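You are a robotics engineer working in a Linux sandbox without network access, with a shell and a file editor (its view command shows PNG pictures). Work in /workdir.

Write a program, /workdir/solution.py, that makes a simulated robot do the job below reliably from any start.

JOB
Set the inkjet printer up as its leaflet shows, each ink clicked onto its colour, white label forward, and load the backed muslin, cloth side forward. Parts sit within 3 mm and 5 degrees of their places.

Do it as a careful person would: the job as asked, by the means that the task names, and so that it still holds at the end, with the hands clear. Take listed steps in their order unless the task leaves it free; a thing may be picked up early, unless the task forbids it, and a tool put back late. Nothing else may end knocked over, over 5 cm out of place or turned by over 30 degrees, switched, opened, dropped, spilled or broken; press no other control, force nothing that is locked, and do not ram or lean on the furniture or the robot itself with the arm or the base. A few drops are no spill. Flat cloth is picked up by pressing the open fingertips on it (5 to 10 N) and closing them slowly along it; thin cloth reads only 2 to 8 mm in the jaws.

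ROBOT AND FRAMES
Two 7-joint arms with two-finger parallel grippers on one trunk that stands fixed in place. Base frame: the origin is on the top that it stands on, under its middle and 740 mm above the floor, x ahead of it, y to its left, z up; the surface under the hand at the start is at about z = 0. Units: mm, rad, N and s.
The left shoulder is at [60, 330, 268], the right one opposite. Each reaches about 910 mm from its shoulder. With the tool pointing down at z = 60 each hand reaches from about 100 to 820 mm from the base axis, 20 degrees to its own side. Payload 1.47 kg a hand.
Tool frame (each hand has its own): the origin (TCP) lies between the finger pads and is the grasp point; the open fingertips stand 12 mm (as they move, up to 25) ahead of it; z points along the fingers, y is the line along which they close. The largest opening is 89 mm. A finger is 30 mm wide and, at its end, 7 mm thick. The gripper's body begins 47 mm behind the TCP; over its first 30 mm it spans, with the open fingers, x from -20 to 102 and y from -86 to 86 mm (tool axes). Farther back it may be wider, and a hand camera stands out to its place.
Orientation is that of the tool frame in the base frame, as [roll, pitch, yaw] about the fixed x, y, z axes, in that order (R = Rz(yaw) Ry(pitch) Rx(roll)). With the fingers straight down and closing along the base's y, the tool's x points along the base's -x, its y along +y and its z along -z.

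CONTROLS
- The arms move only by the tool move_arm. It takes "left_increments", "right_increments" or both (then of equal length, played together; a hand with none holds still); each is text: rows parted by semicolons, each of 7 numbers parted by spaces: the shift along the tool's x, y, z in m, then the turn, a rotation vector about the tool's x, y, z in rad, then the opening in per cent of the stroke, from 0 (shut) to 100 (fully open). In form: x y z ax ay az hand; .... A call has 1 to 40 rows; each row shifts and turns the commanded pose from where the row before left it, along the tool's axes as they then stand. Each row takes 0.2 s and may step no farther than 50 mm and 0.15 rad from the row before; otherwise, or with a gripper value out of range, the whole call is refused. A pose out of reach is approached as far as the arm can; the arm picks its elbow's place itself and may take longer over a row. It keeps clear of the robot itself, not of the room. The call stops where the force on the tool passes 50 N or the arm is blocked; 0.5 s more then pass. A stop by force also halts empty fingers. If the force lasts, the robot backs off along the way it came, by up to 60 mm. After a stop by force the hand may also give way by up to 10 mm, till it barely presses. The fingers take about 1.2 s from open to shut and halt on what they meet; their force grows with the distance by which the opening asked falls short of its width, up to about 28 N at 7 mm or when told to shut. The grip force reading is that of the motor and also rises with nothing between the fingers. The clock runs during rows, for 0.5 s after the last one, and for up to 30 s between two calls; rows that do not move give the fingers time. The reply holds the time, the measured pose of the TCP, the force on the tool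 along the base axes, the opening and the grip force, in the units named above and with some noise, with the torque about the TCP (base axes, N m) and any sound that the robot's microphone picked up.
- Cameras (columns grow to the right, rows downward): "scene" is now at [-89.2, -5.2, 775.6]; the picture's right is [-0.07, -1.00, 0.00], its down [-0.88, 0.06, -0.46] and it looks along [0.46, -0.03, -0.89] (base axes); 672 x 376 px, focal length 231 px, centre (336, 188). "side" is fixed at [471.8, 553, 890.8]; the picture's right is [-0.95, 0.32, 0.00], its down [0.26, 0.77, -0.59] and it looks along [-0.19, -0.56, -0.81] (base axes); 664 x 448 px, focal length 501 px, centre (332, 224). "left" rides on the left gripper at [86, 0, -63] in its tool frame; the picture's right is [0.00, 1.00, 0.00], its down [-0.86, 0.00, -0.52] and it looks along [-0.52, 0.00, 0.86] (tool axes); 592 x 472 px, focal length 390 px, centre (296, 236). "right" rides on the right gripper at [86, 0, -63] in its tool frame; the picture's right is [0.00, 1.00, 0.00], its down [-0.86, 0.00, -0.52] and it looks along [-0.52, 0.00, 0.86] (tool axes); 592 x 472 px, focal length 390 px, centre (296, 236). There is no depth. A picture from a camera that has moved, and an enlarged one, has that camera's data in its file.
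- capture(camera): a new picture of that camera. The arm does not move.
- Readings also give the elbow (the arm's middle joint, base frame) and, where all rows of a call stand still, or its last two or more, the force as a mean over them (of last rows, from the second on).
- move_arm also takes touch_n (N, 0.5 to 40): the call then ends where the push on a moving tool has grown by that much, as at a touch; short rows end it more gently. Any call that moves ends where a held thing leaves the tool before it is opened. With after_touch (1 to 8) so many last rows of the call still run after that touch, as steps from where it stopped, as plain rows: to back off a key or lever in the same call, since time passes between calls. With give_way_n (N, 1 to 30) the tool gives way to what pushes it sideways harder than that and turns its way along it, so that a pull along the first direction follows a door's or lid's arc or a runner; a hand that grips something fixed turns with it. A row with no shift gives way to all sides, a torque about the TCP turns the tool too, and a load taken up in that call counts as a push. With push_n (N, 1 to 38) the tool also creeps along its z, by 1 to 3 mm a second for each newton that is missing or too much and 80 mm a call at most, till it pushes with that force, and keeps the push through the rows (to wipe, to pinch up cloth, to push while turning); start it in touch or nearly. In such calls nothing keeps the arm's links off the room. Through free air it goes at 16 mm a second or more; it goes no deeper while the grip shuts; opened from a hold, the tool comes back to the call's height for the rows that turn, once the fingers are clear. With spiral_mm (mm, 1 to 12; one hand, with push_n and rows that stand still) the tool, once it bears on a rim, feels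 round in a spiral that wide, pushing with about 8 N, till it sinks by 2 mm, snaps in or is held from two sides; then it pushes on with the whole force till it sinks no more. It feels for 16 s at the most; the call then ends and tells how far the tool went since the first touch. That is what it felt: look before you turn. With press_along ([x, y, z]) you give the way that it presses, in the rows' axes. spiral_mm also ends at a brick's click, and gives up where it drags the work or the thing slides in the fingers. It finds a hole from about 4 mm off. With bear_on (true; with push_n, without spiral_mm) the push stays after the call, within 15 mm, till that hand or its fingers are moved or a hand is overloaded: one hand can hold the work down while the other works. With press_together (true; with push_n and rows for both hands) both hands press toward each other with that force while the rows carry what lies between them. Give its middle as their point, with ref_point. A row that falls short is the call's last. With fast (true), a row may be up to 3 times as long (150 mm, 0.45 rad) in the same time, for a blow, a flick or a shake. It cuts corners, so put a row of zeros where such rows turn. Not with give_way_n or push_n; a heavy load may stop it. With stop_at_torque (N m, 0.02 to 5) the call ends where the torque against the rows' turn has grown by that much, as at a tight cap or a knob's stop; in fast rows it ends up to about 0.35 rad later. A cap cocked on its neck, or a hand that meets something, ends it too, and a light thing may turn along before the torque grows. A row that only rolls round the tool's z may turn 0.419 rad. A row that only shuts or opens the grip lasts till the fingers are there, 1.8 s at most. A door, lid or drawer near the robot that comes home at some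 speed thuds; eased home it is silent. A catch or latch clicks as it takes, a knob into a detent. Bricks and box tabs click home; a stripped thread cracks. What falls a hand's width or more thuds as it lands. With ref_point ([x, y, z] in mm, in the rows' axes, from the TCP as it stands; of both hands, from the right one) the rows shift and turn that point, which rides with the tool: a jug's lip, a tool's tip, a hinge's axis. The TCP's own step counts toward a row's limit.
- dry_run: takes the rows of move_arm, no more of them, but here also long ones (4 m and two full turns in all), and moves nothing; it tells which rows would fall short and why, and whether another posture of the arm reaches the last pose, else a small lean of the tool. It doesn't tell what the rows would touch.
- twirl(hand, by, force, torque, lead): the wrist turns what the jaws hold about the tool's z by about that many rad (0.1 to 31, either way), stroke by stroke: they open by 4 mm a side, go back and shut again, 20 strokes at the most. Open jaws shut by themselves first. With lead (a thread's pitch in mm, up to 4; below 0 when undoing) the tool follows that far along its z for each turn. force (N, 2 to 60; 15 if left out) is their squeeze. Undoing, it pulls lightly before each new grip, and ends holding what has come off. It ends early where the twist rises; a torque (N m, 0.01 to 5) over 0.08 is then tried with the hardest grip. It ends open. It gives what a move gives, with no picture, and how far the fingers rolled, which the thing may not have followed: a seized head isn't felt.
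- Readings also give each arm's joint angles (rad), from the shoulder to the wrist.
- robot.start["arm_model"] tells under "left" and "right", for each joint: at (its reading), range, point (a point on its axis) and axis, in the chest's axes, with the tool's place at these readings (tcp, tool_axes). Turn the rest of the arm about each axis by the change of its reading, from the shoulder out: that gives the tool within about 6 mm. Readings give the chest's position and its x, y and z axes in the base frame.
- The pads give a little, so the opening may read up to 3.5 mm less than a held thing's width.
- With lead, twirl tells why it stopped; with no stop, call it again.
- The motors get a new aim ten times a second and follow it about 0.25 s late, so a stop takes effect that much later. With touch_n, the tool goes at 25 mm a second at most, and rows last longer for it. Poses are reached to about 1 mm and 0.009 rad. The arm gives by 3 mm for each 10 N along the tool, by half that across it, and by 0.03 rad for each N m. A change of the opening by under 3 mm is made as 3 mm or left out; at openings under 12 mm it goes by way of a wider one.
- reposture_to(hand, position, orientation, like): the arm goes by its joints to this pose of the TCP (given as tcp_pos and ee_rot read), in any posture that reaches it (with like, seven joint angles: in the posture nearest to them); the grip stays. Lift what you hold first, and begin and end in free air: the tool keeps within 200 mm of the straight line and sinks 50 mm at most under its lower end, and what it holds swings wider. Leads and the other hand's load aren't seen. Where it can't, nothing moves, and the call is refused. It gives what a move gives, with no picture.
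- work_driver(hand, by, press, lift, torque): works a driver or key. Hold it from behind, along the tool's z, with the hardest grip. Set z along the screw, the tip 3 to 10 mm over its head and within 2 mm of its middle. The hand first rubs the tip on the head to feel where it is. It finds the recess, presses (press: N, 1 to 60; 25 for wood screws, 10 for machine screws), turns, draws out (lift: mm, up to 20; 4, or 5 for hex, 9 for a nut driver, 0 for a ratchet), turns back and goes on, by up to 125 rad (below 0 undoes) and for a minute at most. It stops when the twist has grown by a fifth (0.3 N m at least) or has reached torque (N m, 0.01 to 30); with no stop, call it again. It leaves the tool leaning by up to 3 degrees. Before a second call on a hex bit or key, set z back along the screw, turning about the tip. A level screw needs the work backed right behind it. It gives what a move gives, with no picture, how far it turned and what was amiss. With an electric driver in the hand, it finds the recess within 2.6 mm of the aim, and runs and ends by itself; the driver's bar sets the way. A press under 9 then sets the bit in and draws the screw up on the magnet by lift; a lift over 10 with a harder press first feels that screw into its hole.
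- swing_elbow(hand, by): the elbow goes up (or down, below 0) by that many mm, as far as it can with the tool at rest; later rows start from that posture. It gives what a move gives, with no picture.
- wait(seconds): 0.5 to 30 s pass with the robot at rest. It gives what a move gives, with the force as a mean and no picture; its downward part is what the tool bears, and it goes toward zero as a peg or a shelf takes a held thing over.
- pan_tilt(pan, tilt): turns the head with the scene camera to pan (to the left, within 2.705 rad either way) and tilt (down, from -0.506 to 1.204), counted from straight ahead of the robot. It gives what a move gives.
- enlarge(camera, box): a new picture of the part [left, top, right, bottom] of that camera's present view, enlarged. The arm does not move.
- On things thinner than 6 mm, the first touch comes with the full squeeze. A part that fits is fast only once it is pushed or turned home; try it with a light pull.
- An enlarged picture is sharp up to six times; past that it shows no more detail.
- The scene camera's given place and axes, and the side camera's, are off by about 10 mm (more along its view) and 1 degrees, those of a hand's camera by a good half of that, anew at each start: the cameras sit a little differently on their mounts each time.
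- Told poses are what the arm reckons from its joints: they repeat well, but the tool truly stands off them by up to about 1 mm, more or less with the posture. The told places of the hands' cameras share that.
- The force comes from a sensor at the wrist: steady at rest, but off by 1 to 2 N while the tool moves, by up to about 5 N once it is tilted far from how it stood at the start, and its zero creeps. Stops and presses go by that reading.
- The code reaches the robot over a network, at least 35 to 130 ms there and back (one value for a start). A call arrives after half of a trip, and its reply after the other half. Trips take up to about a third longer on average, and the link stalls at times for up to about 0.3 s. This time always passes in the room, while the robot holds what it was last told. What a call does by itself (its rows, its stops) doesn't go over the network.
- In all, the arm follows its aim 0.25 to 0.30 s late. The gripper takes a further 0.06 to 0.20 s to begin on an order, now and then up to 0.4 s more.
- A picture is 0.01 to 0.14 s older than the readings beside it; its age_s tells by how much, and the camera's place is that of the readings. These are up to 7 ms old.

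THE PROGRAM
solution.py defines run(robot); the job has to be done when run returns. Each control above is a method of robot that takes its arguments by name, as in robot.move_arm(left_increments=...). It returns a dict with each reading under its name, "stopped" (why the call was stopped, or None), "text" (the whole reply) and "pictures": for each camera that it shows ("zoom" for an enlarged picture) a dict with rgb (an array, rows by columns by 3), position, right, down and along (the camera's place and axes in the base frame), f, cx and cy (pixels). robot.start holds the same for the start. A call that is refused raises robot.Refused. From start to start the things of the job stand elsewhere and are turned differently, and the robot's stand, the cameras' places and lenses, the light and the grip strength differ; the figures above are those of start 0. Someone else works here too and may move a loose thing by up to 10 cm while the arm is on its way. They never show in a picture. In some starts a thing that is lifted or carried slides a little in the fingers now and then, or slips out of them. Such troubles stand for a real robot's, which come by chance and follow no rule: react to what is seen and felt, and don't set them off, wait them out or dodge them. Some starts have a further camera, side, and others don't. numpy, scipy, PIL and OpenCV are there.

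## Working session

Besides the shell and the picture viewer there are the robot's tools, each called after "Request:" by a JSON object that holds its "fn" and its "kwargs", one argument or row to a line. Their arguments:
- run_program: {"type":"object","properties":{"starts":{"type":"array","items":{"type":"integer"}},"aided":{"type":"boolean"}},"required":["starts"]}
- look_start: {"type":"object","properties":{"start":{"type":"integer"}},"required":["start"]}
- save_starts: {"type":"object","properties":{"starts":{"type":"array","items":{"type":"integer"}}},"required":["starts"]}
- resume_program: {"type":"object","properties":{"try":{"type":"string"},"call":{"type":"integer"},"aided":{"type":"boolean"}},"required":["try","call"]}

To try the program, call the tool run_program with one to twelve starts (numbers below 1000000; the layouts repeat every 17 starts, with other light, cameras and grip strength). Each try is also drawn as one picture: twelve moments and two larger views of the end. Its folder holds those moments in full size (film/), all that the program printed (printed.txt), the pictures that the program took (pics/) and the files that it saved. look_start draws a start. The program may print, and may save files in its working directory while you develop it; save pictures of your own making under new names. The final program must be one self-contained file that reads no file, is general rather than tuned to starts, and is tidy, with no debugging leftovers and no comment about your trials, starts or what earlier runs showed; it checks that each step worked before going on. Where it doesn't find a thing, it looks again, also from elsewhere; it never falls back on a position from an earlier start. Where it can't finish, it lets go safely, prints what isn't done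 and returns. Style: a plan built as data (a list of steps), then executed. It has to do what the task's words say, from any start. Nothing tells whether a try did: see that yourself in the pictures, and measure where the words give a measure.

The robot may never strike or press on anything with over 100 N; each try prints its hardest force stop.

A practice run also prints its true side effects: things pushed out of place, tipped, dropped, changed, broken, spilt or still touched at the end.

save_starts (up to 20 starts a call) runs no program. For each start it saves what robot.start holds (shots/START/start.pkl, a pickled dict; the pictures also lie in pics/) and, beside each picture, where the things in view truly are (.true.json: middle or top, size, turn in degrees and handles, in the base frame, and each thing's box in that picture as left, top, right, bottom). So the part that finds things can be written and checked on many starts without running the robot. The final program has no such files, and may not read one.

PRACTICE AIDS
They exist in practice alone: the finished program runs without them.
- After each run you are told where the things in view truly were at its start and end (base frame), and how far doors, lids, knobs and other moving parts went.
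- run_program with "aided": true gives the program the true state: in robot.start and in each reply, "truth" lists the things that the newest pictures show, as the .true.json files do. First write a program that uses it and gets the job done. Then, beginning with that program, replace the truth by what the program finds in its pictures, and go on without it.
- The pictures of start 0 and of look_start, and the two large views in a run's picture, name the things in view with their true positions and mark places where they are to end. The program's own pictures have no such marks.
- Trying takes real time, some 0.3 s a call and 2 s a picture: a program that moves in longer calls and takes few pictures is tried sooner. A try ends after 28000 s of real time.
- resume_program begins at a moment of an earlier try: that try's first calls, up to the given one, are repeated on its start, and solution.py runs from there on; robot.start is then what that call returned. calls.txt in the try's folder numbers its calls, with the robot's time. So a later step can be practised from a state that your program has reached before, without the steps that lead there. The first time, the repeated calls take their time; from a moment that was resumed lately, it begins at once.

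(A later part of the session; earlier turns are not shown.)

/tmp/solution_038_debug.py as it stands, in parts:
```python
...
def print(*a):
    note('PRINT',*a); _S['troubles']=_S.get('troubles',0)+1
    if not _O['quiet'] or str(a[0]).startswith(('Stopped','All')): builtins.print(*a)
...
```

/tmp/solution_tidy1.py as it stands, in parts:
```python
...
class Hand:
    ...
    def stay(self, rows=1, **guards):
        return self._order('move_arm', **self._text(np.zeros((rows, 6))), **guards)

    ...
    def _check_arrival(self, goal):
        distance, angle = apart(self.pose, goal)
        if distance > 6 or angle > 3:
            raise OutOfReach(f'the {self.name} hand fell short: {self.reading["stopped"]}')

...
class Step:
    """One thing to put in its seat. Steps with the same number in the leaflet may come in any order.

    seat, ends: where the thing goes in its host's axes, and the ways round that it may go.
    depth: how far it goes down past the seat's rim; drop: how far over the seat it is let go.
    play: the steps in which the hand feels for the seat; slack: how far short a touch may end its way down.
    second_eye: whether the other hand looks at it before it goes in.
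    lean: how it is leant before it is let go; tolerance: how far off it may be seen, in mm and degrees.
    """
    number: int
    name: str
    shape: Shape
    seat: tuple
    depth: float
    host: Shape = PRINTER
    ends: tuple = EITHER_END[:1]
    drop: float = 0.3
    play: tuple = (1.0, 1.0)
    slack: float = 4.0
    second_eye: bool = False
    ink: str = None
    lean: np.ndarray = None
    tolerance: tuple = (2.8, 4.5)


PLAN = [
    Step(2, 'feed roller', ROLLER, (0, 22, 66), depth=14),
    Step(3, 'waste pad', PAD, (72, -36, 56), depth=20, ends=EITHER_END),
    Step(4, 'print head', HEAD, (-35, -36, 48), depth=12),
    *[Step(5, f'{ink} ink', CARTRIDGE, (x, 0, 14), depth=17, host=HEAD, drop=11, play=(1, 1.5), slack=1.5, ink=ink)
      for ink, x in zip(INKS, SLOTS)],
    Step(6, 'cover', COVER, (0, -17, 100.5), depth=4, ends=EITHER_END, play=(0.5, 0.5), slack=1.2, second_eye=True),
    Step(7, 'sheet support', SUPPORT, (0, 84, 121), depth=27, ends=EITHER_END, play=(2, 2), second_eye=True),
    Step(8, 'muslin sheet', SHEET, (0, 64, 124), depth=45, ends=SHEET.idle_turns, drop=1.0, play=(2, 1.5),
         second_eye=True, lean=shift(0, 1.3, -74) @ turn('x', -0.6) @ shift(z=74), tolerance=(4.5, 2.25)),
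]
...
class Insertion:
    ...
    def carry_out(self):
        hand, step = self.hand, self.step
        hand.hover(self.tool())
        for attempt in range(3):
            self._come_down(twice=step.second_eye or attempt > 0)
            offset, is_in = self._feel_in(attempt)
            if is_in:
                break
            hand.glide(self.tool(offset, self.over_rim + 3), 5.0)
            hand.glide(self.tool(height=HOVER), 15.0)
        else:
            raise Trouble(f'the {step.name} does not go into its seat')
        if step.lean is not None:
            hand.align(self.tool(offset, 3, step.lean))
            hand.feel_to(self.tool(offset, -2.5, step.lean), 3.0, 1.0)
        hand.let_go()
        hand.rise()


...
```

Request:
{"fn": "run_program", "kwargs": {
  "starts": [17,22,31,25],
  "aided": true
}}

```text
start 17: the program ran to its end; ended at 551 s after 339 calls; force stops 0; side effects: printer cover is still touched; picture: runs/041_start17/film.png
truly, at the start (base frame, mm): inkjet printer middle [305.0, -24.0, 48.0], turned 2.0 degrees; feed roller middle [436.0, -333.0, 22.0], turned -95.0 degrees; waste ink pad middle [154.0, -418.0, 22.0], turned -153.0 degrees; print head middle [371.0, -287.0, 17.0], turned -95.0 degrees; printer cover middle [282.0, 264.0, 16.0], turned -91.0 degrees; sheet support middle [445.0, 261.0, 59.0], turned -91.0 degrees; backed muslin sheet middle [397.0, 262.0, 80.0], turned -91.0 degrees; black ink cartridge middle [306.0, -252.0, 26.0], turned -95.0 degrees; grey ink cartridge middle [239.0, -246.0, 26.0], turned -95.0 degrees; blue ink cartridge middle [291.0, -282.0, 13.0], turned 62.0 degrees; pink ink cartridge middle [254.0, -473.0, 7.0], turned -66.0 degrees; yellow ink cartridge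 middle [294.0, -391.0, 26.0], turned -95.0 degrees; red ink cartridge middle [222.0, -373.0, 13.0], turned 95.0 degrees; green t-shirt middle [326.0, -612.0, 32.0], its own corners (two of the hem, then the upper outer ends) [[331.0, -691.0, 1.0], [322.0, -619.0, 1.0], [424.0, -562.0, 1.0], [249.0, -667.0, 1.0]], the middle of its top edge [348.0, -528.0, 5.0], 20% lying open; printer cover board middle [340.0, 263.0, 17.0], turned -91.0 degrees; printer leaflet middle [605.0, -342.0, 133.0], turned -90.0 degrees
truly, at the end (base frame, mm): inkjet printer middle [305.0, -24.0, 48.0], turned 2.0 degrees; feed roller middle [436.0, -333.0, 22.0], turned -95.0 degrees; waste ink pad middle [154.0, -418.0, 22.0], turned -153.0 degrees; print head middle [371.0, -287.0, 17.0], turned -95.0 degrees; printer cover middle [306.0, -41.0, 108.0], turned -178.0 degrees; sheet support middle [445.0, 261.0, 59.0], turned -91.0 degrees; backed muslin sheet middle [397.0, 262.0, 80.0], turned -91.0 degrees; black ink cartridge middle [306.0, -252.0, 26.0], turned -95.0 degrees; grey ink cartridge middle [239.0, -246.0, 26.0], turned -95.0 degrees; blue ink cartridge middle [291.0, -282.0, 13.0], turned 62.0 degrees; pink ink cartridge middle [254.0, -473.0, 7.0], turned -66.0 degrees; yellow ink cartridge middle [294.0, -391.0, 26.0], turned -95.0 degrees; red ink cartridge middle [222.0, -373.0, 13.0], turned 95.0 degrees; ink tank board middle [332.0, -324.0, 15.0], turned -95.0 degrees; printer cover board middle [340.0, 263.0, 17.0], turned -91.0 degrees; printer leaflet middle [605.0, -342.0, 133.0], turned -90.0 degrees
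dev limit

start 22: the program ran to its end; ended at 532 s after 342 calls; force stops 0; side effects: printer cover is still touched; picture: runs/041_start22/film.png
truly, at the start (base frame, mm): inkjet printer middle [307.0, 48.0, 48.0], turned -14.0 degrees; feed roller middle [440.0, -230.0, 22.0], turned -90.0 degrees; waste ink pad middle [232.0, -322.0, 28.0], turned -109.0 degrees; print head middle [370.0, -190.0, 17.0], turned -90.0 degrees; printer cover middle [276.0, 368.0, 16.0], turned -96.0 degrees; sheet support middle [438.0, 352.0, 59.0], turned -96.0 degrees; backed muslin sheet middle [391.0, 356.0, 80.0], turned -96.0 degrees; black ink cartridge middle [269.0, -176.0, 13.0], turned -58.0 degrees; grey ink cartridge middle [213.0, -237.0, 26.0], turned -9.0 degrees; blue ink cartridge middle [292.0, -260.0, 13.0], turned 88.0 degrees; pink ink cartridge middle [246.0, -256.0, 13.0], turned -10.0 degrees; yellow ink cartridge middle [328.0, -321.0, 13.0], turned 88.0 degrees; red ink cartridge middle [64.0, -224.0, 7.0], turned -87.0 degrees; ink tank board middle [335.0, -230.0, 15.0], turned -90.0 degrees; printer cover board middle [333.0, 362.0, 17.0], turned -96.0 degrees; printer leaflet middle [609.0, -188.0, 133.0], turned -92.0 degrees
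truly, at the end (base frame, mm): inkjet printer middle [306.0, 48.0, 48.0], turned -14.0 degrees; feed roller middle [440.0, -230.0, 22.0], turned -90.0 degrees; waste ink pad middle [232.0, -322.0, 28.0], turned -109.0 degrees; print head middle [370.0, -190.0, 17.0], turned -90.0 degrees; printer cover middle [301.0, 32.0, 109.0], turned -15.0 degrees; sheet support middle [438.0, 352.0, 59.0], turned -96.0 degrees; backed muslin sheet middle [391.0, 356.0, 80.0], turned -96.0 degrees; black ink cartridge middle [269.0, -176.0, 13.0], turned -58.0 degrees; grey ink cartridge middle [213.0, -237.0, 26.0], turned -9.0 degrees; blue ink cartridge middle [292.0, -260.0, 13.0], turned 88.0 degrees; pink ink cartridge middle [246.0, -256.0, 13.0], turned -10.0 degrees; yellow ink cartridge middle [328.0, -321.0, 13.0], turned 88.0 degrees; red ink cartridge middle [64.0, -224.0, 7.0], turned -87.0 degrees; ink tank board middle [335.0, -230.0, 15.0], turned -90.0 degrees; printer cover board middle [333.0, 362.0, 17.0], turned -96.0 degrees; printer leaflet middle [609.0, -188.0, 133.0], turned -92.0 degrees
dev limit

start 31: the program ran to its end; ended at 568 s after 348 calls; force stops 0; side effects: printer cover is still touched; picture: runs/041_start31/film.png
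truly, at the start (base frame, mm): inkjet printer middle [269.0, -14.0, 48.0], turned 159.0 degrees; feed roller middle [443.0, -324.0, 22.0], turned -91.0 degrees; waste ink pad middle [372.0, -393.0, 28.0], turned -91.0 degrees; print head middle [374.0, -283.0, 17.0], turned -91.0 degrees; printer cover middle [277.0, 270.0, 16.0], turned -90.0 degrees; sheet support middle [440.0, 270.0, 59.0], turned -90.0 degrees; backed muslin sheet middle [392.0, 270.0, 80.0], turned -90.0 degrees; black ink cartridge middle [308.0, -251.0, 26.0], turned -91.0 degrees; grey ink cartridge middle [155.0, -411.0, 7.0], turned -176.0 degrees; blue ink cartridge middle [307.0, -289.0, 13.0], turned 79.0 degrees; pink ink cartridge middle [234.0, -345.0, 13.0], turned 63.0 degrees; yellow ink cartridge middle [242.0, -267.0, 13.0], turned 98.0 degrees; red ink cartridge middle [263.0, -521.0, 7.0], turned 107.0 degrees; green t-shirt middle [326.0, -612.0, 32.0], its own corners (two of the hem, then the upper outer ends) [[331.0, -691.0, 1.0], [322.0, -619.0, 1.0], [424.0, -562.0, 1.0], [249.0, -667.0, 1.0]], the middle of its top edge [348.0, -528.0, 5.0], 20% lying open; printer leaflet middle [620.0, -349.0, 133.0], turned -90.0 degrees; ink tank board middle [338.0, -322.0, 15.0], turned -91.0 degrees
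truly, at the end (base frame, mm): inkjet printer middle [269.0, -14.0, 48.0], turned 159.0 degrees; feed roller middle [443.0, -324.0, 22.0], turned -91.0 degrees; waste ink pad middle [372.0, -393.0, 28.0], turned -91.0 degrees; print head middle [374.0, -283.0, 17.0], turned -91.0 degrees; printer cover middle [274.0, -1.0, 110.0], turned 158.0 degrees; sheet support middle [440.0, 270.0, 59.0], turned -90.0 degrees; backed muslin sheet middle [392.0, 270.0, 80.0], turned -90.0 degrees; black ink cartridge middle [308.0, -251.0, 26.0], turned -91.0 degrees; grey ink cartridge middle [155.0, -411.0, 7.0], turned -176.0 degrees; blue ink cartridge middle [307.0, -289.0, 13.0], turned 79.0 degrees; pink ink cartridge middle [234.0, -345.0, 13.0], turned 63.0 degrees; yellow ink cartridge middle [242.0, -267.0, 13.0], turned 98.0 degrees; red ink cartridge middle [263.0, -521.0, 7.0], turned 107.0 degrees; printer cover board middle [335.0, 270.0, 17.0], turned -90.0 degrees; ink tank board middle [338.0, -322.0, 15.0], turned -91.0 degrees
dev limit

start 25: the program ran to its end; ended at 1163 s after 706 calls; force stops 0; side effects: printer cover is still touched; picture: runs/041_start25/film.png
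truly, at the start (base frame, mm): inkjet printer middle [269.0, 112.0, 48.0], turned -89.0 degrees; feed roller middle [390.0, -180.0, 22.0], turned -90.0 degrees; waste ink pad middle [298.0, -263.0, 28.0], turned -169.0 degrees; print head middle [320.0, -140.0, 17.0], turned -90.0 degrees; printer cover middle [227.0, 420.0, 16.0], turned -90.0 degrees; sheet support middle [390.0, 420.0, 59.0], turned -90.0 degrees; backed muslin sheet middle [342.0, 420.0, 80.0], turned -90.0 degrees; black ink cartridge middle [253.0, -110.0, 26.0], turned -90.0 degrees; grey ink cartridge middle [237.0, -267.0, 13.0], turned 76.0 degrees; blue ink cartridge middle [253.0, -180.0, 26.0], turned -90.0 degrees; pink ink cartridge middle [179.0, -270.0, 13.0], turned -140.0 degrees; yellow ink cartridge middle [18.0, -213.0, 7.0], turned 34.0 degrees; red ink cartridge middle [178.0, -113.0, 13.0], turned 134.0 degrees; printer leaflet middle [548.0, -186.0, 133.0], turned -87.0 degrees; ink tank board middle [285.0, -180.0, 15.0], turned -90.0 degrees; printer cover board middle [285.0, 420.0, 17.0], turned -90.0 degrees
truly, at the end (base frame, mm): inkjet printer middle [269.0, 112.0, 48.0], turned -89.0 degrees; feed roller middle [390.0, -180.0, 22.0], turned -90.0 degrees; waste ink pad middle [298.0, -263.0, 28.0], turned -169.0 degrees; print head middle [320.0, -140.0, 17.0], turned -90.0 degrees; printer cover middle [256.0, 111.0, 110.0], turned 90.0 degrees; sheet support middle [390.0, 420.0, 59.0], turned -90.0 degrees; backed muslin sheet middle [342.0, 420.0, 80.0], turned -90.0 degrees; black ink cartridge middle [253.0, -110.0, 26.0], turned -90.0 degrees; grey ink cartridge middle [237.0, -267.0, 13.0], turned 76.0 degrees; blue ink cartridge middle [253.0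, -180.0, 26.0], turned -90.0 degrees; pink ink cartridge middle [179.0, -270.0, 13.0], turned -140.0 degrees; yellow ink cartridge middle [18.0, -213.0, 7.0], turned 34.0 degrees; red ink cartridge middle [178.0, -113.0, 13.0], turned 134.0 degrees; ink tank board middle [285.0, -180.0, 15.0], turned -90.0 degrees; printer cover board middle [285.0, 420.0, 17.0], turned -90.0 degrees; green t-shirt middle [276.0, -462.0, 32.0], its own corners (two of the hem, then the upper outer ends) [[280.0, -541.0, 1.0], [272.0, -469.0, 1.0], [374.0, -413.0, 1.0], [199.0, -517.0, 1.0]], the middle of its top edge [298.0, -378.0, 5.0], 20% lying open
dev limit
```

```bash
cd /workdir && cp /tmp/solution_tidy1.py solution.py; for d in runs/041_start*; do echo $d; grep " X \|PRINT\|CRASH" $d/log.txt | cut -d' ' -f4- | cut -c1-330; done
```

```text
runs/041_start17
base (0, 0) True [0.18 0.07 0.37] true [ 1.4 -0.1 1. ] tilt 0
B (0, 0) h0 0.37 [0.6, -0.4, -0.8] [0.08, 0.08, 0.0] true [0.4 0. 1. ] tilt 0
sides y+1:1 [-0.9 0.7 0.4] [ 0.5 -0.5 -0.8] y-1:1 [ 0.5 -0.8 1.2] [ 0.5 0.4 -0.7] x+1:1 [ 0.8 -0. 0.6] [ 0.1 -0.5 -0.6] x-1:1 [-0.9 -0.3 0.3] [ 1. -0.4 -0.8] 10.90 true [0.4 0. 0. ] tilt 0
B (0, 2.2) h0 3.47 [0.3, -0.5, -0.7] [0.07, 0.05, 0.0] true [0.5 3. 4. ] tilt 1
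sides y+1:0 [-0.6 6.7 3.9] [ 0.1 -0.3 -0.2] y-1:0 [-0.2 -1.4 3.9] [ 0.2 2.7 -1. ] x+1:1 [0.3 1.4 2.9] [-0.4 -1.5 0.6] x-1:1 [-1.4 2.3 4.3] [ 1.4 -0.5 -0.9] 12.90 true [-0.5 2. 4. ] tilt 1
B (0, -2.2) h0 3.77 [0.2, -0.9, -0.3] [0.08, 0.1, 0.01] true [ 0.3 -2. 4. ] tilt 0
sides y+1:1 [0.2 1.3 3.6] [ 0.5 -1.1 -0.5] y-1:0 [-0.6 -7.4 3.2] [ 0.6 -0.8 0.4] x+1:0 [ 4. -2.3 4.5] [ 0.4 -0.4 0.1] x-1:0 [-5.1 -1.9 4.4] [ 0.4 -0.5 -0.8] 15.30 true [ 1.3 -2.1 4. ] tilt 0
B (2.4, 0) h0 3.07 [0.7, -0.6, 0.0] [0.2, 0.0, 0.03] true [3.4 0.9 4. ] tilt 1
sides y+1:1 [2.1 1. 3.3] [ 0.5 -1. 0.6] y-1:1 [ 2.3 -2.1 4.1] [ 0.6 -1. -0.6] x+1:0 [6.2 1.1 2.9] [ 0.4 -0.8 1.1] x-1:0 [-1.2 0.6 3.1] [ 3.2 -1.9 -0.3] 12.60 true [0.4 0. 3. ] tilt 0
B (-2, 2) h0 3.77 [0.8, -0.9, 0.8] [0.07, 0.26, 0.1] true [-0.5 3. 4. ] tilt 0
sides y+1:0 [-2.2 6.3 4.4] [ 0.2 -0.9 -0.1] y-1:0 [-0.3 -2.1 4. ] [ 0.5 -0.4 0.3] x+1:0 [2.7 2.9 3.9] [ 0.2 -0.8 -0.2] x-1:0 [-5.6 2.6 4.2] [ 0.6 -0.8 0. ] 15.20 true [-0.5 3. 4. ] tilt 0
S (0, 0) h0 0.57 [0.7, -1.1, -0.9] [0.1, 0.09, 0.05] true [0.4 1. 1. ] tilt 0
spiral [-0.23 -0.01 -2.03] [6.6, -8.6, 5.6] 17.30 true [ 0.4 0. -1. ] tilt 0 None
S (0, 2.2) h0 2.97 [0.3, -0.7, -0.8] [0.12, 0.03, 0.02] true [0.5 3. 4. ] tilt 0
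spiral [-0.14 -0.32 -2.03] [0.2, -0.9, 2.0] 7.10 true [ 0.4 0. -1. ] tilt 0 stopped in row 2 (right hand): it sank and bears again, or is held from two sides; the commanded pose is now the measured one
S (0, -2.2) h0 2.37 [0.3, -0.5, -0.8] [0.02, 0.13, 0.01] true [ 0.3 -2. 4. ] tilt 0
spiral [-0.61 0.5 -2.13] [-0.3, -0.8, 0.7] 6.60 true [-0.6 1. -1. ] tilt 0 stopped in row 2 (right hand): it sank and bears again, or is held from two sides; the commanded pose is now the measured one
S (2.4, 0) h0 1.67 [1.2, 0.7, 1.9] [0.05, -0.31, 0.0] true [ 3.4 -0.1 3. ] tilt 1
spiral [-0.44 -0.41 -2.13] [1.5, -0.3, 1.2] 12.00 true [-0.6 0. -1. ] tilt 0 stopped in row 2 (right hand): it sank and bears again, or is held from two sides; the commanded pose is now the measured one
S (-2, 2) h0 3.17 [0.4, -0.6, -1.3] [0.1, 0.05, 0.04] true [-2.6 1.1 5. ] tilt 0
spiral [ 0.15 -0.63 -2.03] [0.5, -1.2, 1.5] 7.80 true [ 0.4 0. -1. ] tilt 0 stopped in row 2 (right hand): it sank and bears again, or is held from two sides; the commanded pose is now the measured one
runs/041_start22
base (-1, 0) True [-0.86 -0.36 0.54] true [-0. 0.5 1. ] tilt 1
B (0, 0) h0 -0.46 [-0.2, -0.2, -1.1] [0.04, -0.02, -0.02] true [-1. 0.3 0. ] tilt 0
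sides y+1:1 [-1.2 0.4 -0.6] [-0.5 -1. -0.8] y-1:1 [-1.3 -1.2 -0.3] [ 0.1 0.8 -1.6] x+1:1 [-0.5 0.1 -0.6] [-1.1 -0.2 0.3] x-1:1 [-2.3 -0.1 0.2] [ 0.4 -0.5 -0.3] 11.80 true [-0.3 1.5 0. ] tilt 0
B (0, 2.2) h0 2.74 [-0.4, -0.2, -1.0] [0.01, -0.05, -0.02] true [-0.5 2.4 4. ] tilt 1
sides y+1:0 [-0.6 6.3 3.3] [-0.1 0. -0.9] y-1:0 [-0.6 -1.6 3.4] [-0.1 2.7 -1. ] x+1:1 [-0.4 0.1 2.4] [-1.1 -1.2 -1.3] x-1:1 [-1.1 0.5 3. ] [ 0.2 0.2 -0.9] 13.50 true [0.2 3.7 3. ] tilt 1
B (0, -2.2) h0 1.14 [-0.3, 2.5, -1.5] [0.11, -0.05, 0.03] true [-0.7 -0.7 2. ] tilt 1
sides y+1:1 [-0.7 -0.2 0.1] [-0.3 -0.3 -1.4] y-1:1 [-0.5 -1.9 1.3] [-0.4 1.3 -0.9] x+1:1 [-0.3 -1.4 0.8] [-0.3 0.4 -1.5] x-1:1 [-1.9 -1.8 1. ] [ 0.8 0.3 -1.3] 11.20 true [-1. 0.3 1. ] tilt 1
B (2.4, 0) h0 3.14 [-0.2, -0.6, -0.9] [-0.01, -0.14, 0.05] true [2.9 1.2 4. ] tilt 0
sides y+1:1 [1.8 1. 4.1] [-0.1 0. -1.4] y-1:0 [ 1.8 -3.8 3.7] [-0.6 1.1 2.5] x+1:0 [5.8 0.3 3. ] [-2. -2. 1.2] x-1:0 [-1.7 0.2 3.4] [ 1. -2. -1.1] 13.10 true [-0. 0.5 3. ] tilt 1
B (-2, 2) h0 3.54 [-0.3, -0.4, 0.3] [0.09, -0.14, 0.0] true [-1.7 3.2 4. ] tilt 0
sides y+1:0 [-2.5 5.4 3.6] [-0.1 0.2 0.3] y-1:0 [-2.6 -1.9 3.5] [-0.3 0.6 -0.7] x+1:0 [1.7 3.1 3.7] [-0.4 0. -0.3] x-1:0 [-6.9 1.3 3.8] [-0.1 -0.1 -0.7] 15.00 true [-1.5 2.2 4. ] tilt 0
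S (0, 0) h0 2.34 [-0.5, -0.8, -1.0] [0.02, -0.06, -0.02] true [-0. 0.5 3. ] tilt 0
spiral [-1.8 -1.12 -1.26] [0.2, 0.8, -0.5] 7.70 true [-0.7 -0.7 0. ] tilt 0 stopped in row 2 (right hand): it sank and bears again, or is held from two sides; the commanded pose is now the measured one
S (0, 2.2) h0 3.44 [-0.5, -0.8, 0.2] [0.13, -0.09, -0.03] true [0.2 3.7 4. ] tilt 0
spiral [-0.91 -0.58 -2.06] [-0.1, 0.4, -0.1] 9.50 true [-1. 0.3 0. ] tilt 0 stopped in row 2 (right hand): it sank and bears again, or is held from two sides; the commanded pose is now the measured one
S (0, -2.2) h0 0.64 [0.0, 2.7, -0.2] [-0.01, -0.02, 0.13] true [ 0.2 -0.5 2. ] tilt 1
spiral [-1.66 -0.87 -2.36] [0.1, 0.0, 0.1] 12.30 true [-0. 0.5 0. ] tilt 0 stopped in row 2 (right hand): it sank and bears again, or is held from two sides; the commanded pose is now the measured one
S (2.4, 0) h0 2.04 [-0.6, -0.8, -0.2] [-0.04, -0.12, -0.02] true [2.9 1.2 4. ] tilt 0
spiral [-1.56 -0.44 -2.86] [0.3, 0.2, -0.1] 11.60 true [-0. 0.5 -1. ] tilt 0 stopped in row 2 (right hand): it sank and bears again, or is held from two sides; the commanded pose is now the measured one
S (-2, 2) h0 3.84 [-0.1, -0.1, -0.9] [-0.02, -0.02, 0.01] true [-1.7 3.2 6. ] tilt 1
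spiral [-1.58 -1.16 -2.16] [0.3, 0.0, -0.6] 8.80 true [ 0.2 -0.5 0. ] tilt 0 stopped in row 2 (right hand): it sank and bears again, or is held from two sides; the commanded pose is now the measured one
runs/041_start25
cover: the right arm cannot come down to the cover
base (0, 0) True [-0.32 -0.02 -0.32] true [-0.3 0. 0. ] tilt 0
B (0, 0) h0 3.48 [1.8, -0.7, -2.0] [0.0, 0.33, 0.13] true [1.7 1. 3. ] tilt 1
sides y+1:1 [0.2 0.3 3. ] [ 1.7 -0.6 -3.7] y-1:1 [ 1.4 -0.5 3.6] [ 1.8 -1. -3.7] x+1:0 [ 4.3 -0.2 3.5] [ 2. -0.5 -3.6] x-1:0 [-0.5 -0.3 2.4] [ 1.9 -0.7 -3.9] 11.50 true [1.7 1. 4. ] tilt 1
B (0, 2.2) h0 3.98 [2.0, -0.6, -3.6] [0.26, 0.32, 0.13] true [-0.2 3. 4. ] tilt 1
sides y+1:0 [-0.2 5.5 4. ] [ 1.7 -0.8 -3.2] y-1:0 [ 0.1 -1.2 3.6] [ 4.1 -0.9 -3.4] x+1:0 [4.2 2.6 4.6] [ 1.9 -0.6 -3.4] x-1:0 [-1.3 3.1 5.5] [ 2.8 -5.2 -3.5] 14.60 true [-1.2 3. 3. ] tilt 1
B (0, -2.2) h0 3.98 [1.3, 0.2, -1.2] [0.38, 0.36, 0.15] true [ 0.7 -2. 4. ] tilt 0
sides y+1:0 [-0.2 1.4 4.1] [ 1.2 -0.7 -2.5] y-1:0 [ 1.6 -6.2 4.3] [ 2. -1.1 -2.2] x+1:1 [ 0.3 -2.6 3.2] [ 2. -0.8 -2.3] x-1:1 [-1.6 -2.7 4.8] [ 2.1 -1.4 -3.3] 12.70 true [ 0.7 -2. 4. ] tilt 1
B (2.4, 0) h0 1.98 [1.6, -0.3, -1.9] [0.03, 0.18, 0.09] true [2.7 1. 2. ] tilt 1
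sides y+1:1 [2.4 0.6 2.1] [ 1.3 -0.5 -2.7] y-1:1 [ 3.3 -0.8 2.2] [ 2.9 -1.2 -3.9] x+1:0 [6.2 0.5 2.4] [ 0. -0.3 -3. ] x-1:0 [0.3 0.7 1.9] [-1.4 -1.9 -2.8] 12.70 true [0.7 1. 2. ] tilt 1
B (-2, 2) h0 4.18 [1.9, -0.7, -1.6] [0.29, 0.35, 0.16] true [-2.2 3. 5. ] tilt 0
sides y+1:0 [-1.7 6.2 4.8] [ 1.7 -0.7 -2.5] y-1:0 [-2.3 -2. 4.4] [ 1.9 -0.8 -3.7] x+1:1 [-2.8 0.8 3.9] [-0.5 -1.5 -4. ] x-1:0 [-5.5 4.1 4.7] [ 1.9 -0.7 -2.7] 12.10 true [-2.2 3. 4. ] tilt 1
S (0, 0) h0 -0.52 [1.6, -0.7, -3.7] [0.19, 0.27, 0.11] true [-0.3 0. 0. ] tilt 0
spiral [-1.94 -0.79 -1.22] [2.8, -1.6, -2.4] 14.70 true [-0.3 0. 0. ] tilt 0 stopped in row 2 (left hand): it sank and bears again, or is held from two sides; the commanded pose is now the measured one
S (0, 2.2) h0 3.78 [1.2, -0.5, -1.5] [0.03, 0.09, 0.09] true [1.7 2. 5. ] tilt 0
spiral [-1.73 -0.59 -1.92] [1.7, -1.1, -1.8] 5.90 true [-1.3 0. 0. ] tilt 0 stopped in row 2 (left hand): it sank and bears again, or is held from two sides; the commanded pose is now the measured one
S (0, -2.2) h0 2.98 [1.8, -0.7, -2.3] [0.36, 0.34, 0.1] true [ 0.7 -2. 4. ] tilt 0
spiral [-2.03 -0.69 -1.82] [1.8, -2.7, -2.5] 9.20 true [-1.3 0. 0. ] tilt 0 stopped in row 2 (left hand): it sank and bears again, or is held from two sides; the commanded pose is now the measured one
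S (2.4, 0) h0 1.58 [1.5, 0.1, -0.5] [-0.06, 0.05, 0.12] true [3.7 0.9 3. ] tilt 1
spiral [-1.22 0.5 -3.22] [1.7, -0.7, -1.0] 12.00 true [-1.3 1. 0. ] tilt 0 stopped in row 2 (left hand): it sank and bears again, or is held from two sides; the commanded pose is now the measured one
S (-2, 2) h0 2.98 [2.0, -0.5, -1.9] [0.36, 0.16, 0.14] true [-1.2 3. 5. ] tilt 3
spiral [-0.89 2.39 -0.42] [1.3, -0.3, -1.8] 5.60 true [-0.2 3. 2. ] tilt 2 stopped in row 2 (left hand): it sank and bears again, or is held from two sides; the commanded pose is now the measured one
runs/041_start31
base (0, 0) True [0.01 0.37 0.87] true [-0.2 0.8 2. ] tilt 0
B (0, 0) h0 0.27 [0.2, 0.2, -2.0] [-0.01, 0.05, 0.01] true [-0.2 0.8 1. ] tilt 0
sides y+1:1 [-0.1 0.4 -0.1] [ 0.4 0.8 -1.8] y-1:1 [ 0.2 -0.9 -0.7] [-0.7 -0.8 -2.2] x+1:0 [1.3 0.2 0.7] [ 4.6 -0.8 -1.5] x-1:1 [-0.4 0.2 -0. ] [-0.7 0.6 -1.8] 12.10 true [-1.2 0.5 1. ] tilt 0
B (0, 2.2) h0 3.27 [-0.3, 0.0, 0.0] [-0.24, -0.16, -0.03] true [-0.9 2.7 4. ] tilt 1
sides y+1:0 [-0.3 4.7 3.2] [-1.1 0.1 0.7] y-1:0 [ 0.3 -1.7 2.9] [-0.5 -1.1 -1.9] x+1:1 [1.4 2.1 3.7] [ 0.9 0.3 -0.8] x-1:1 [-0.6 2.4 2.9] [-0.7 0.9 -1.6] 13.10 true [-0.6 1.8 4. ] tilt 1
B (0, -2.2) h0 3.17 [-0.4, 0.3, -2.0] [-0.03, -0.03, 0.01] true [-0.4 -1.4 4. ] tilt 1
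sides y+1:0 [-0.5 0.8 3.7] [ 0.4 2.5 -0.8] y-1:0 [-0.1 -5.9 3.1] [-0.4 0.1 -1.2] x+1:0 [ 4.5 -1.4 3.7] [-0.4 -0.1 -1.1] x-1:1 [-0.4 -2.2 3.7] [-1.5 0.1 -1.6] 13.90 true [-0.4 -1.4 4. ] tilt 1
B (2.4, 0) h0 3.07 [-0.1, -0.2, -1.2] [0.03, 0.1, 0.02] true [3.3 0.1 4. ] tilt 0
sides y+1:0 [2.9 4. 3.7] [-0.7 0.2 -0.1] y-1:0 [ 2.9 -4.7 3.9] [ 0.1 -0.1 -0.1] x+1:0 [6.2 0.1 3.1] [ 0.1 0.5 -2.2] x-1:0 [ 0.1 -0.6 2.9] [-0.1 0.1 -1.9] 15.00 true [2. 0.6 4. ] tilt 1
B (-2, 2) h0 3.67 [-1.4, -1.5, 4.5] [-0.05, 0.23, 0.15] true [-3.2 2.9 5. ] tilt 0
sides y+1:0 [-2.5 5.6 4.1] [-0.3 0.3 -1.1] y-1:0 [-2.2 -1.4 3.7] [ 0. 0.1 -1.3] x+1:0 [1.2 1.8 3.9] [ 0. 0. -2.1] x-1:0 [-6.4 1.6 4. ] [-0.3 0.3 -1.5] 14.40 true [-3.2 2.9 5. ] tilt 0
S (0, 0) h0 0.17 [0.9, 2.1, -1.7] [0.08, 0.04, -0.23] true [-0.2 0.8 1. ] tilt 0
spiral [ 0.94 -0.34 -1.03] [1.3, 2.7, -1.8] 17.30 true [ 0.1 -0.1 1. ] tilt 0 None
S (0, 2.2) h0 2.67 [-0.6, 0.1, -0.8] [-0.1, -0.13, 0.0] true [-0.9 2.7 4. ] tilt 1
spiral [ 0.14 -0.22 -2.53] [0.4, 0.2, -0.1] 10.40 true [ 0.1 -0.1 0. ] tilt 0 stopped in row 2 (right hand): it sank and bears again, or is held from two sides; the commanded pose is now the measured one
S (0, -2.2) h0 1.87 [-0.6, -1.6, -1.3] [0.01, 0.02, 0.03] true [-0.4 -1.4 4. ] tilt 0
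spiral [ 0.17 -1.39 -2.93] [-0.1, -0.3, -0.8] 8.70 true [ 0.1 -0.1 0. ] tilt 0 stopped in row 2 (right hand): it sank and bears again, or is held from two sides; the commanded pose is now the measured one
S (2.4, 0) h0 1.27 [-0.3, -0.2, 0.7] [-0.08, 0.35, 0.04] true [ 1.4 -0.7 3. ] tilt 1
spiral [ 0.05 0.28 -2.93] [-0.2, 1.8, -1.4] 8.80 true [-1.2 0.5 -1. ] tilt 0 stopped in row 2 (right hand): it sank and bears again, or is held from two sides; the commanded pose is now the measured one
S (-2, 2) h0 3.17 [-0.3, -0.1, -0.8] [-0.01, -0.11, -0.02] true [-3.2 2.9 6. ] tilt 1
spiral [ 0.7 1.93 -0.53] [0.3, 0.1, -0.5] 10.20 true [-0. 3.1 2. ] tilt 2 stopped in row 2 (right hand): it sank and bears again, or is held from two sides; the commanded pose is now the measured one
```

```bash
cd /workdir && cmp solution.py /tmp/solution_tidy1.py && echo "solution is tidy1"; diff -r src /tmp/src_tidy1 && echo "src unchanged"
```

```text
solution is tidy1
src unchanged
```

```bash
cd /workdir && python3 - <<'E'
def sub(path,a,b):
    s=open(path).read(); assert s.count(a)==1,(path,a,s.count(a)); open(path,'w').write(s.replace(a,b))
p='src/p8_plan.py'
sub(p,"""    second_eye: whether the other hand looks at it before it goes in.
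""","""    second_eye: whether the other hand looks at it before it goes in.
    rubbed_in: whether it is pressed and moved round before it is let go, so that no edge stays on the rim.
""")
sub(p,"""    second_eye: bool = False
""","""    second_eye: bool = False
    rubbed_in: bool = False
""")
sub(p,"play=(0.5, 0.5), slack=1.2, second_eye=True),","play=(0.5, 0.5), slack=1.2, second_eye=True,\n         rubbed_in=True),")
sub(p,"tolerance=(4.5, 2.25)","tolerance=(4.5, 2.0)")
sub('src/p9_job.py',"""        if step.lean is not None:
""","""        if step.rubbed_in:
            hand.stay(2, push_n=6, spiral_mm=3)
        if step.lean is not None:
""")
sub('src/p6_hand.py',"""fell short: {self.reading["stopped"]}')""","""fell short: {self.reading["stopped"] or "out of reach"}')""")
E
echo "dict(cpu=1500,troubles=25)" > dev/opts.txt; python3 dev/build.py && python3 dev/lint.py solution.py && python3 -c "import solution; print(solution.PLAN[9].name, solution.PLAN[9].rubbed_in)"; diff /tmp/solution_tidy1.py solution.py; cp solution.py /tmp/solution_tidy2.py; rm -rf __pycache__
```

```text
2359 lines; longest 120
undefined []
unused ['_', '__add__', '__init__', '__post_init__', 'run']
attrs? []
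cover True
1385c1385
<             raise OutOfReach(f'the {self.name} hand fell short: {self.reading["stopped"]}')
---
>             raise OutOfReach(f'the {self.name} hand fell short: {self.reading["stopped"] or "out of reach"}')
1853a1854
>     rubbed_in: whether it is pressed and moved round before it is let go, so that no edge stays on the rim.
1866a1868
>     rubbed_in: bool = False
1878c1880,1881
<     Step(6, 'cover', COVER, (0, -17, 100.5), depth=4, ends=EITHER_END, play=(0.5, 0.5), slack=1.2, second_eye=True),
---
>     Step(6, 'cover', COVER, (0, -17, 100.5), depth=4, ends=EITHER_END, play=(0.5, 0.5), slack=1.2, second_eye=True,
>          rubbed_in=True),
1881c1884
<          second_eye=True, lean=shift(0, 1.3, -74) @ turn('x', -0.6) @ shift(z=74), tolerance=(4.5, 2.25)),
---
>          second_eye=True, lean=shift(0, 1.3, -74) @ turn('x', -0.6) @ shift(z=74), tolerance=(4.5, 2.0)),
2086a2090,2091
>         if step.rubbed_in:
>             hand.stay(2, push_n=6, spiral_mm=3)
```

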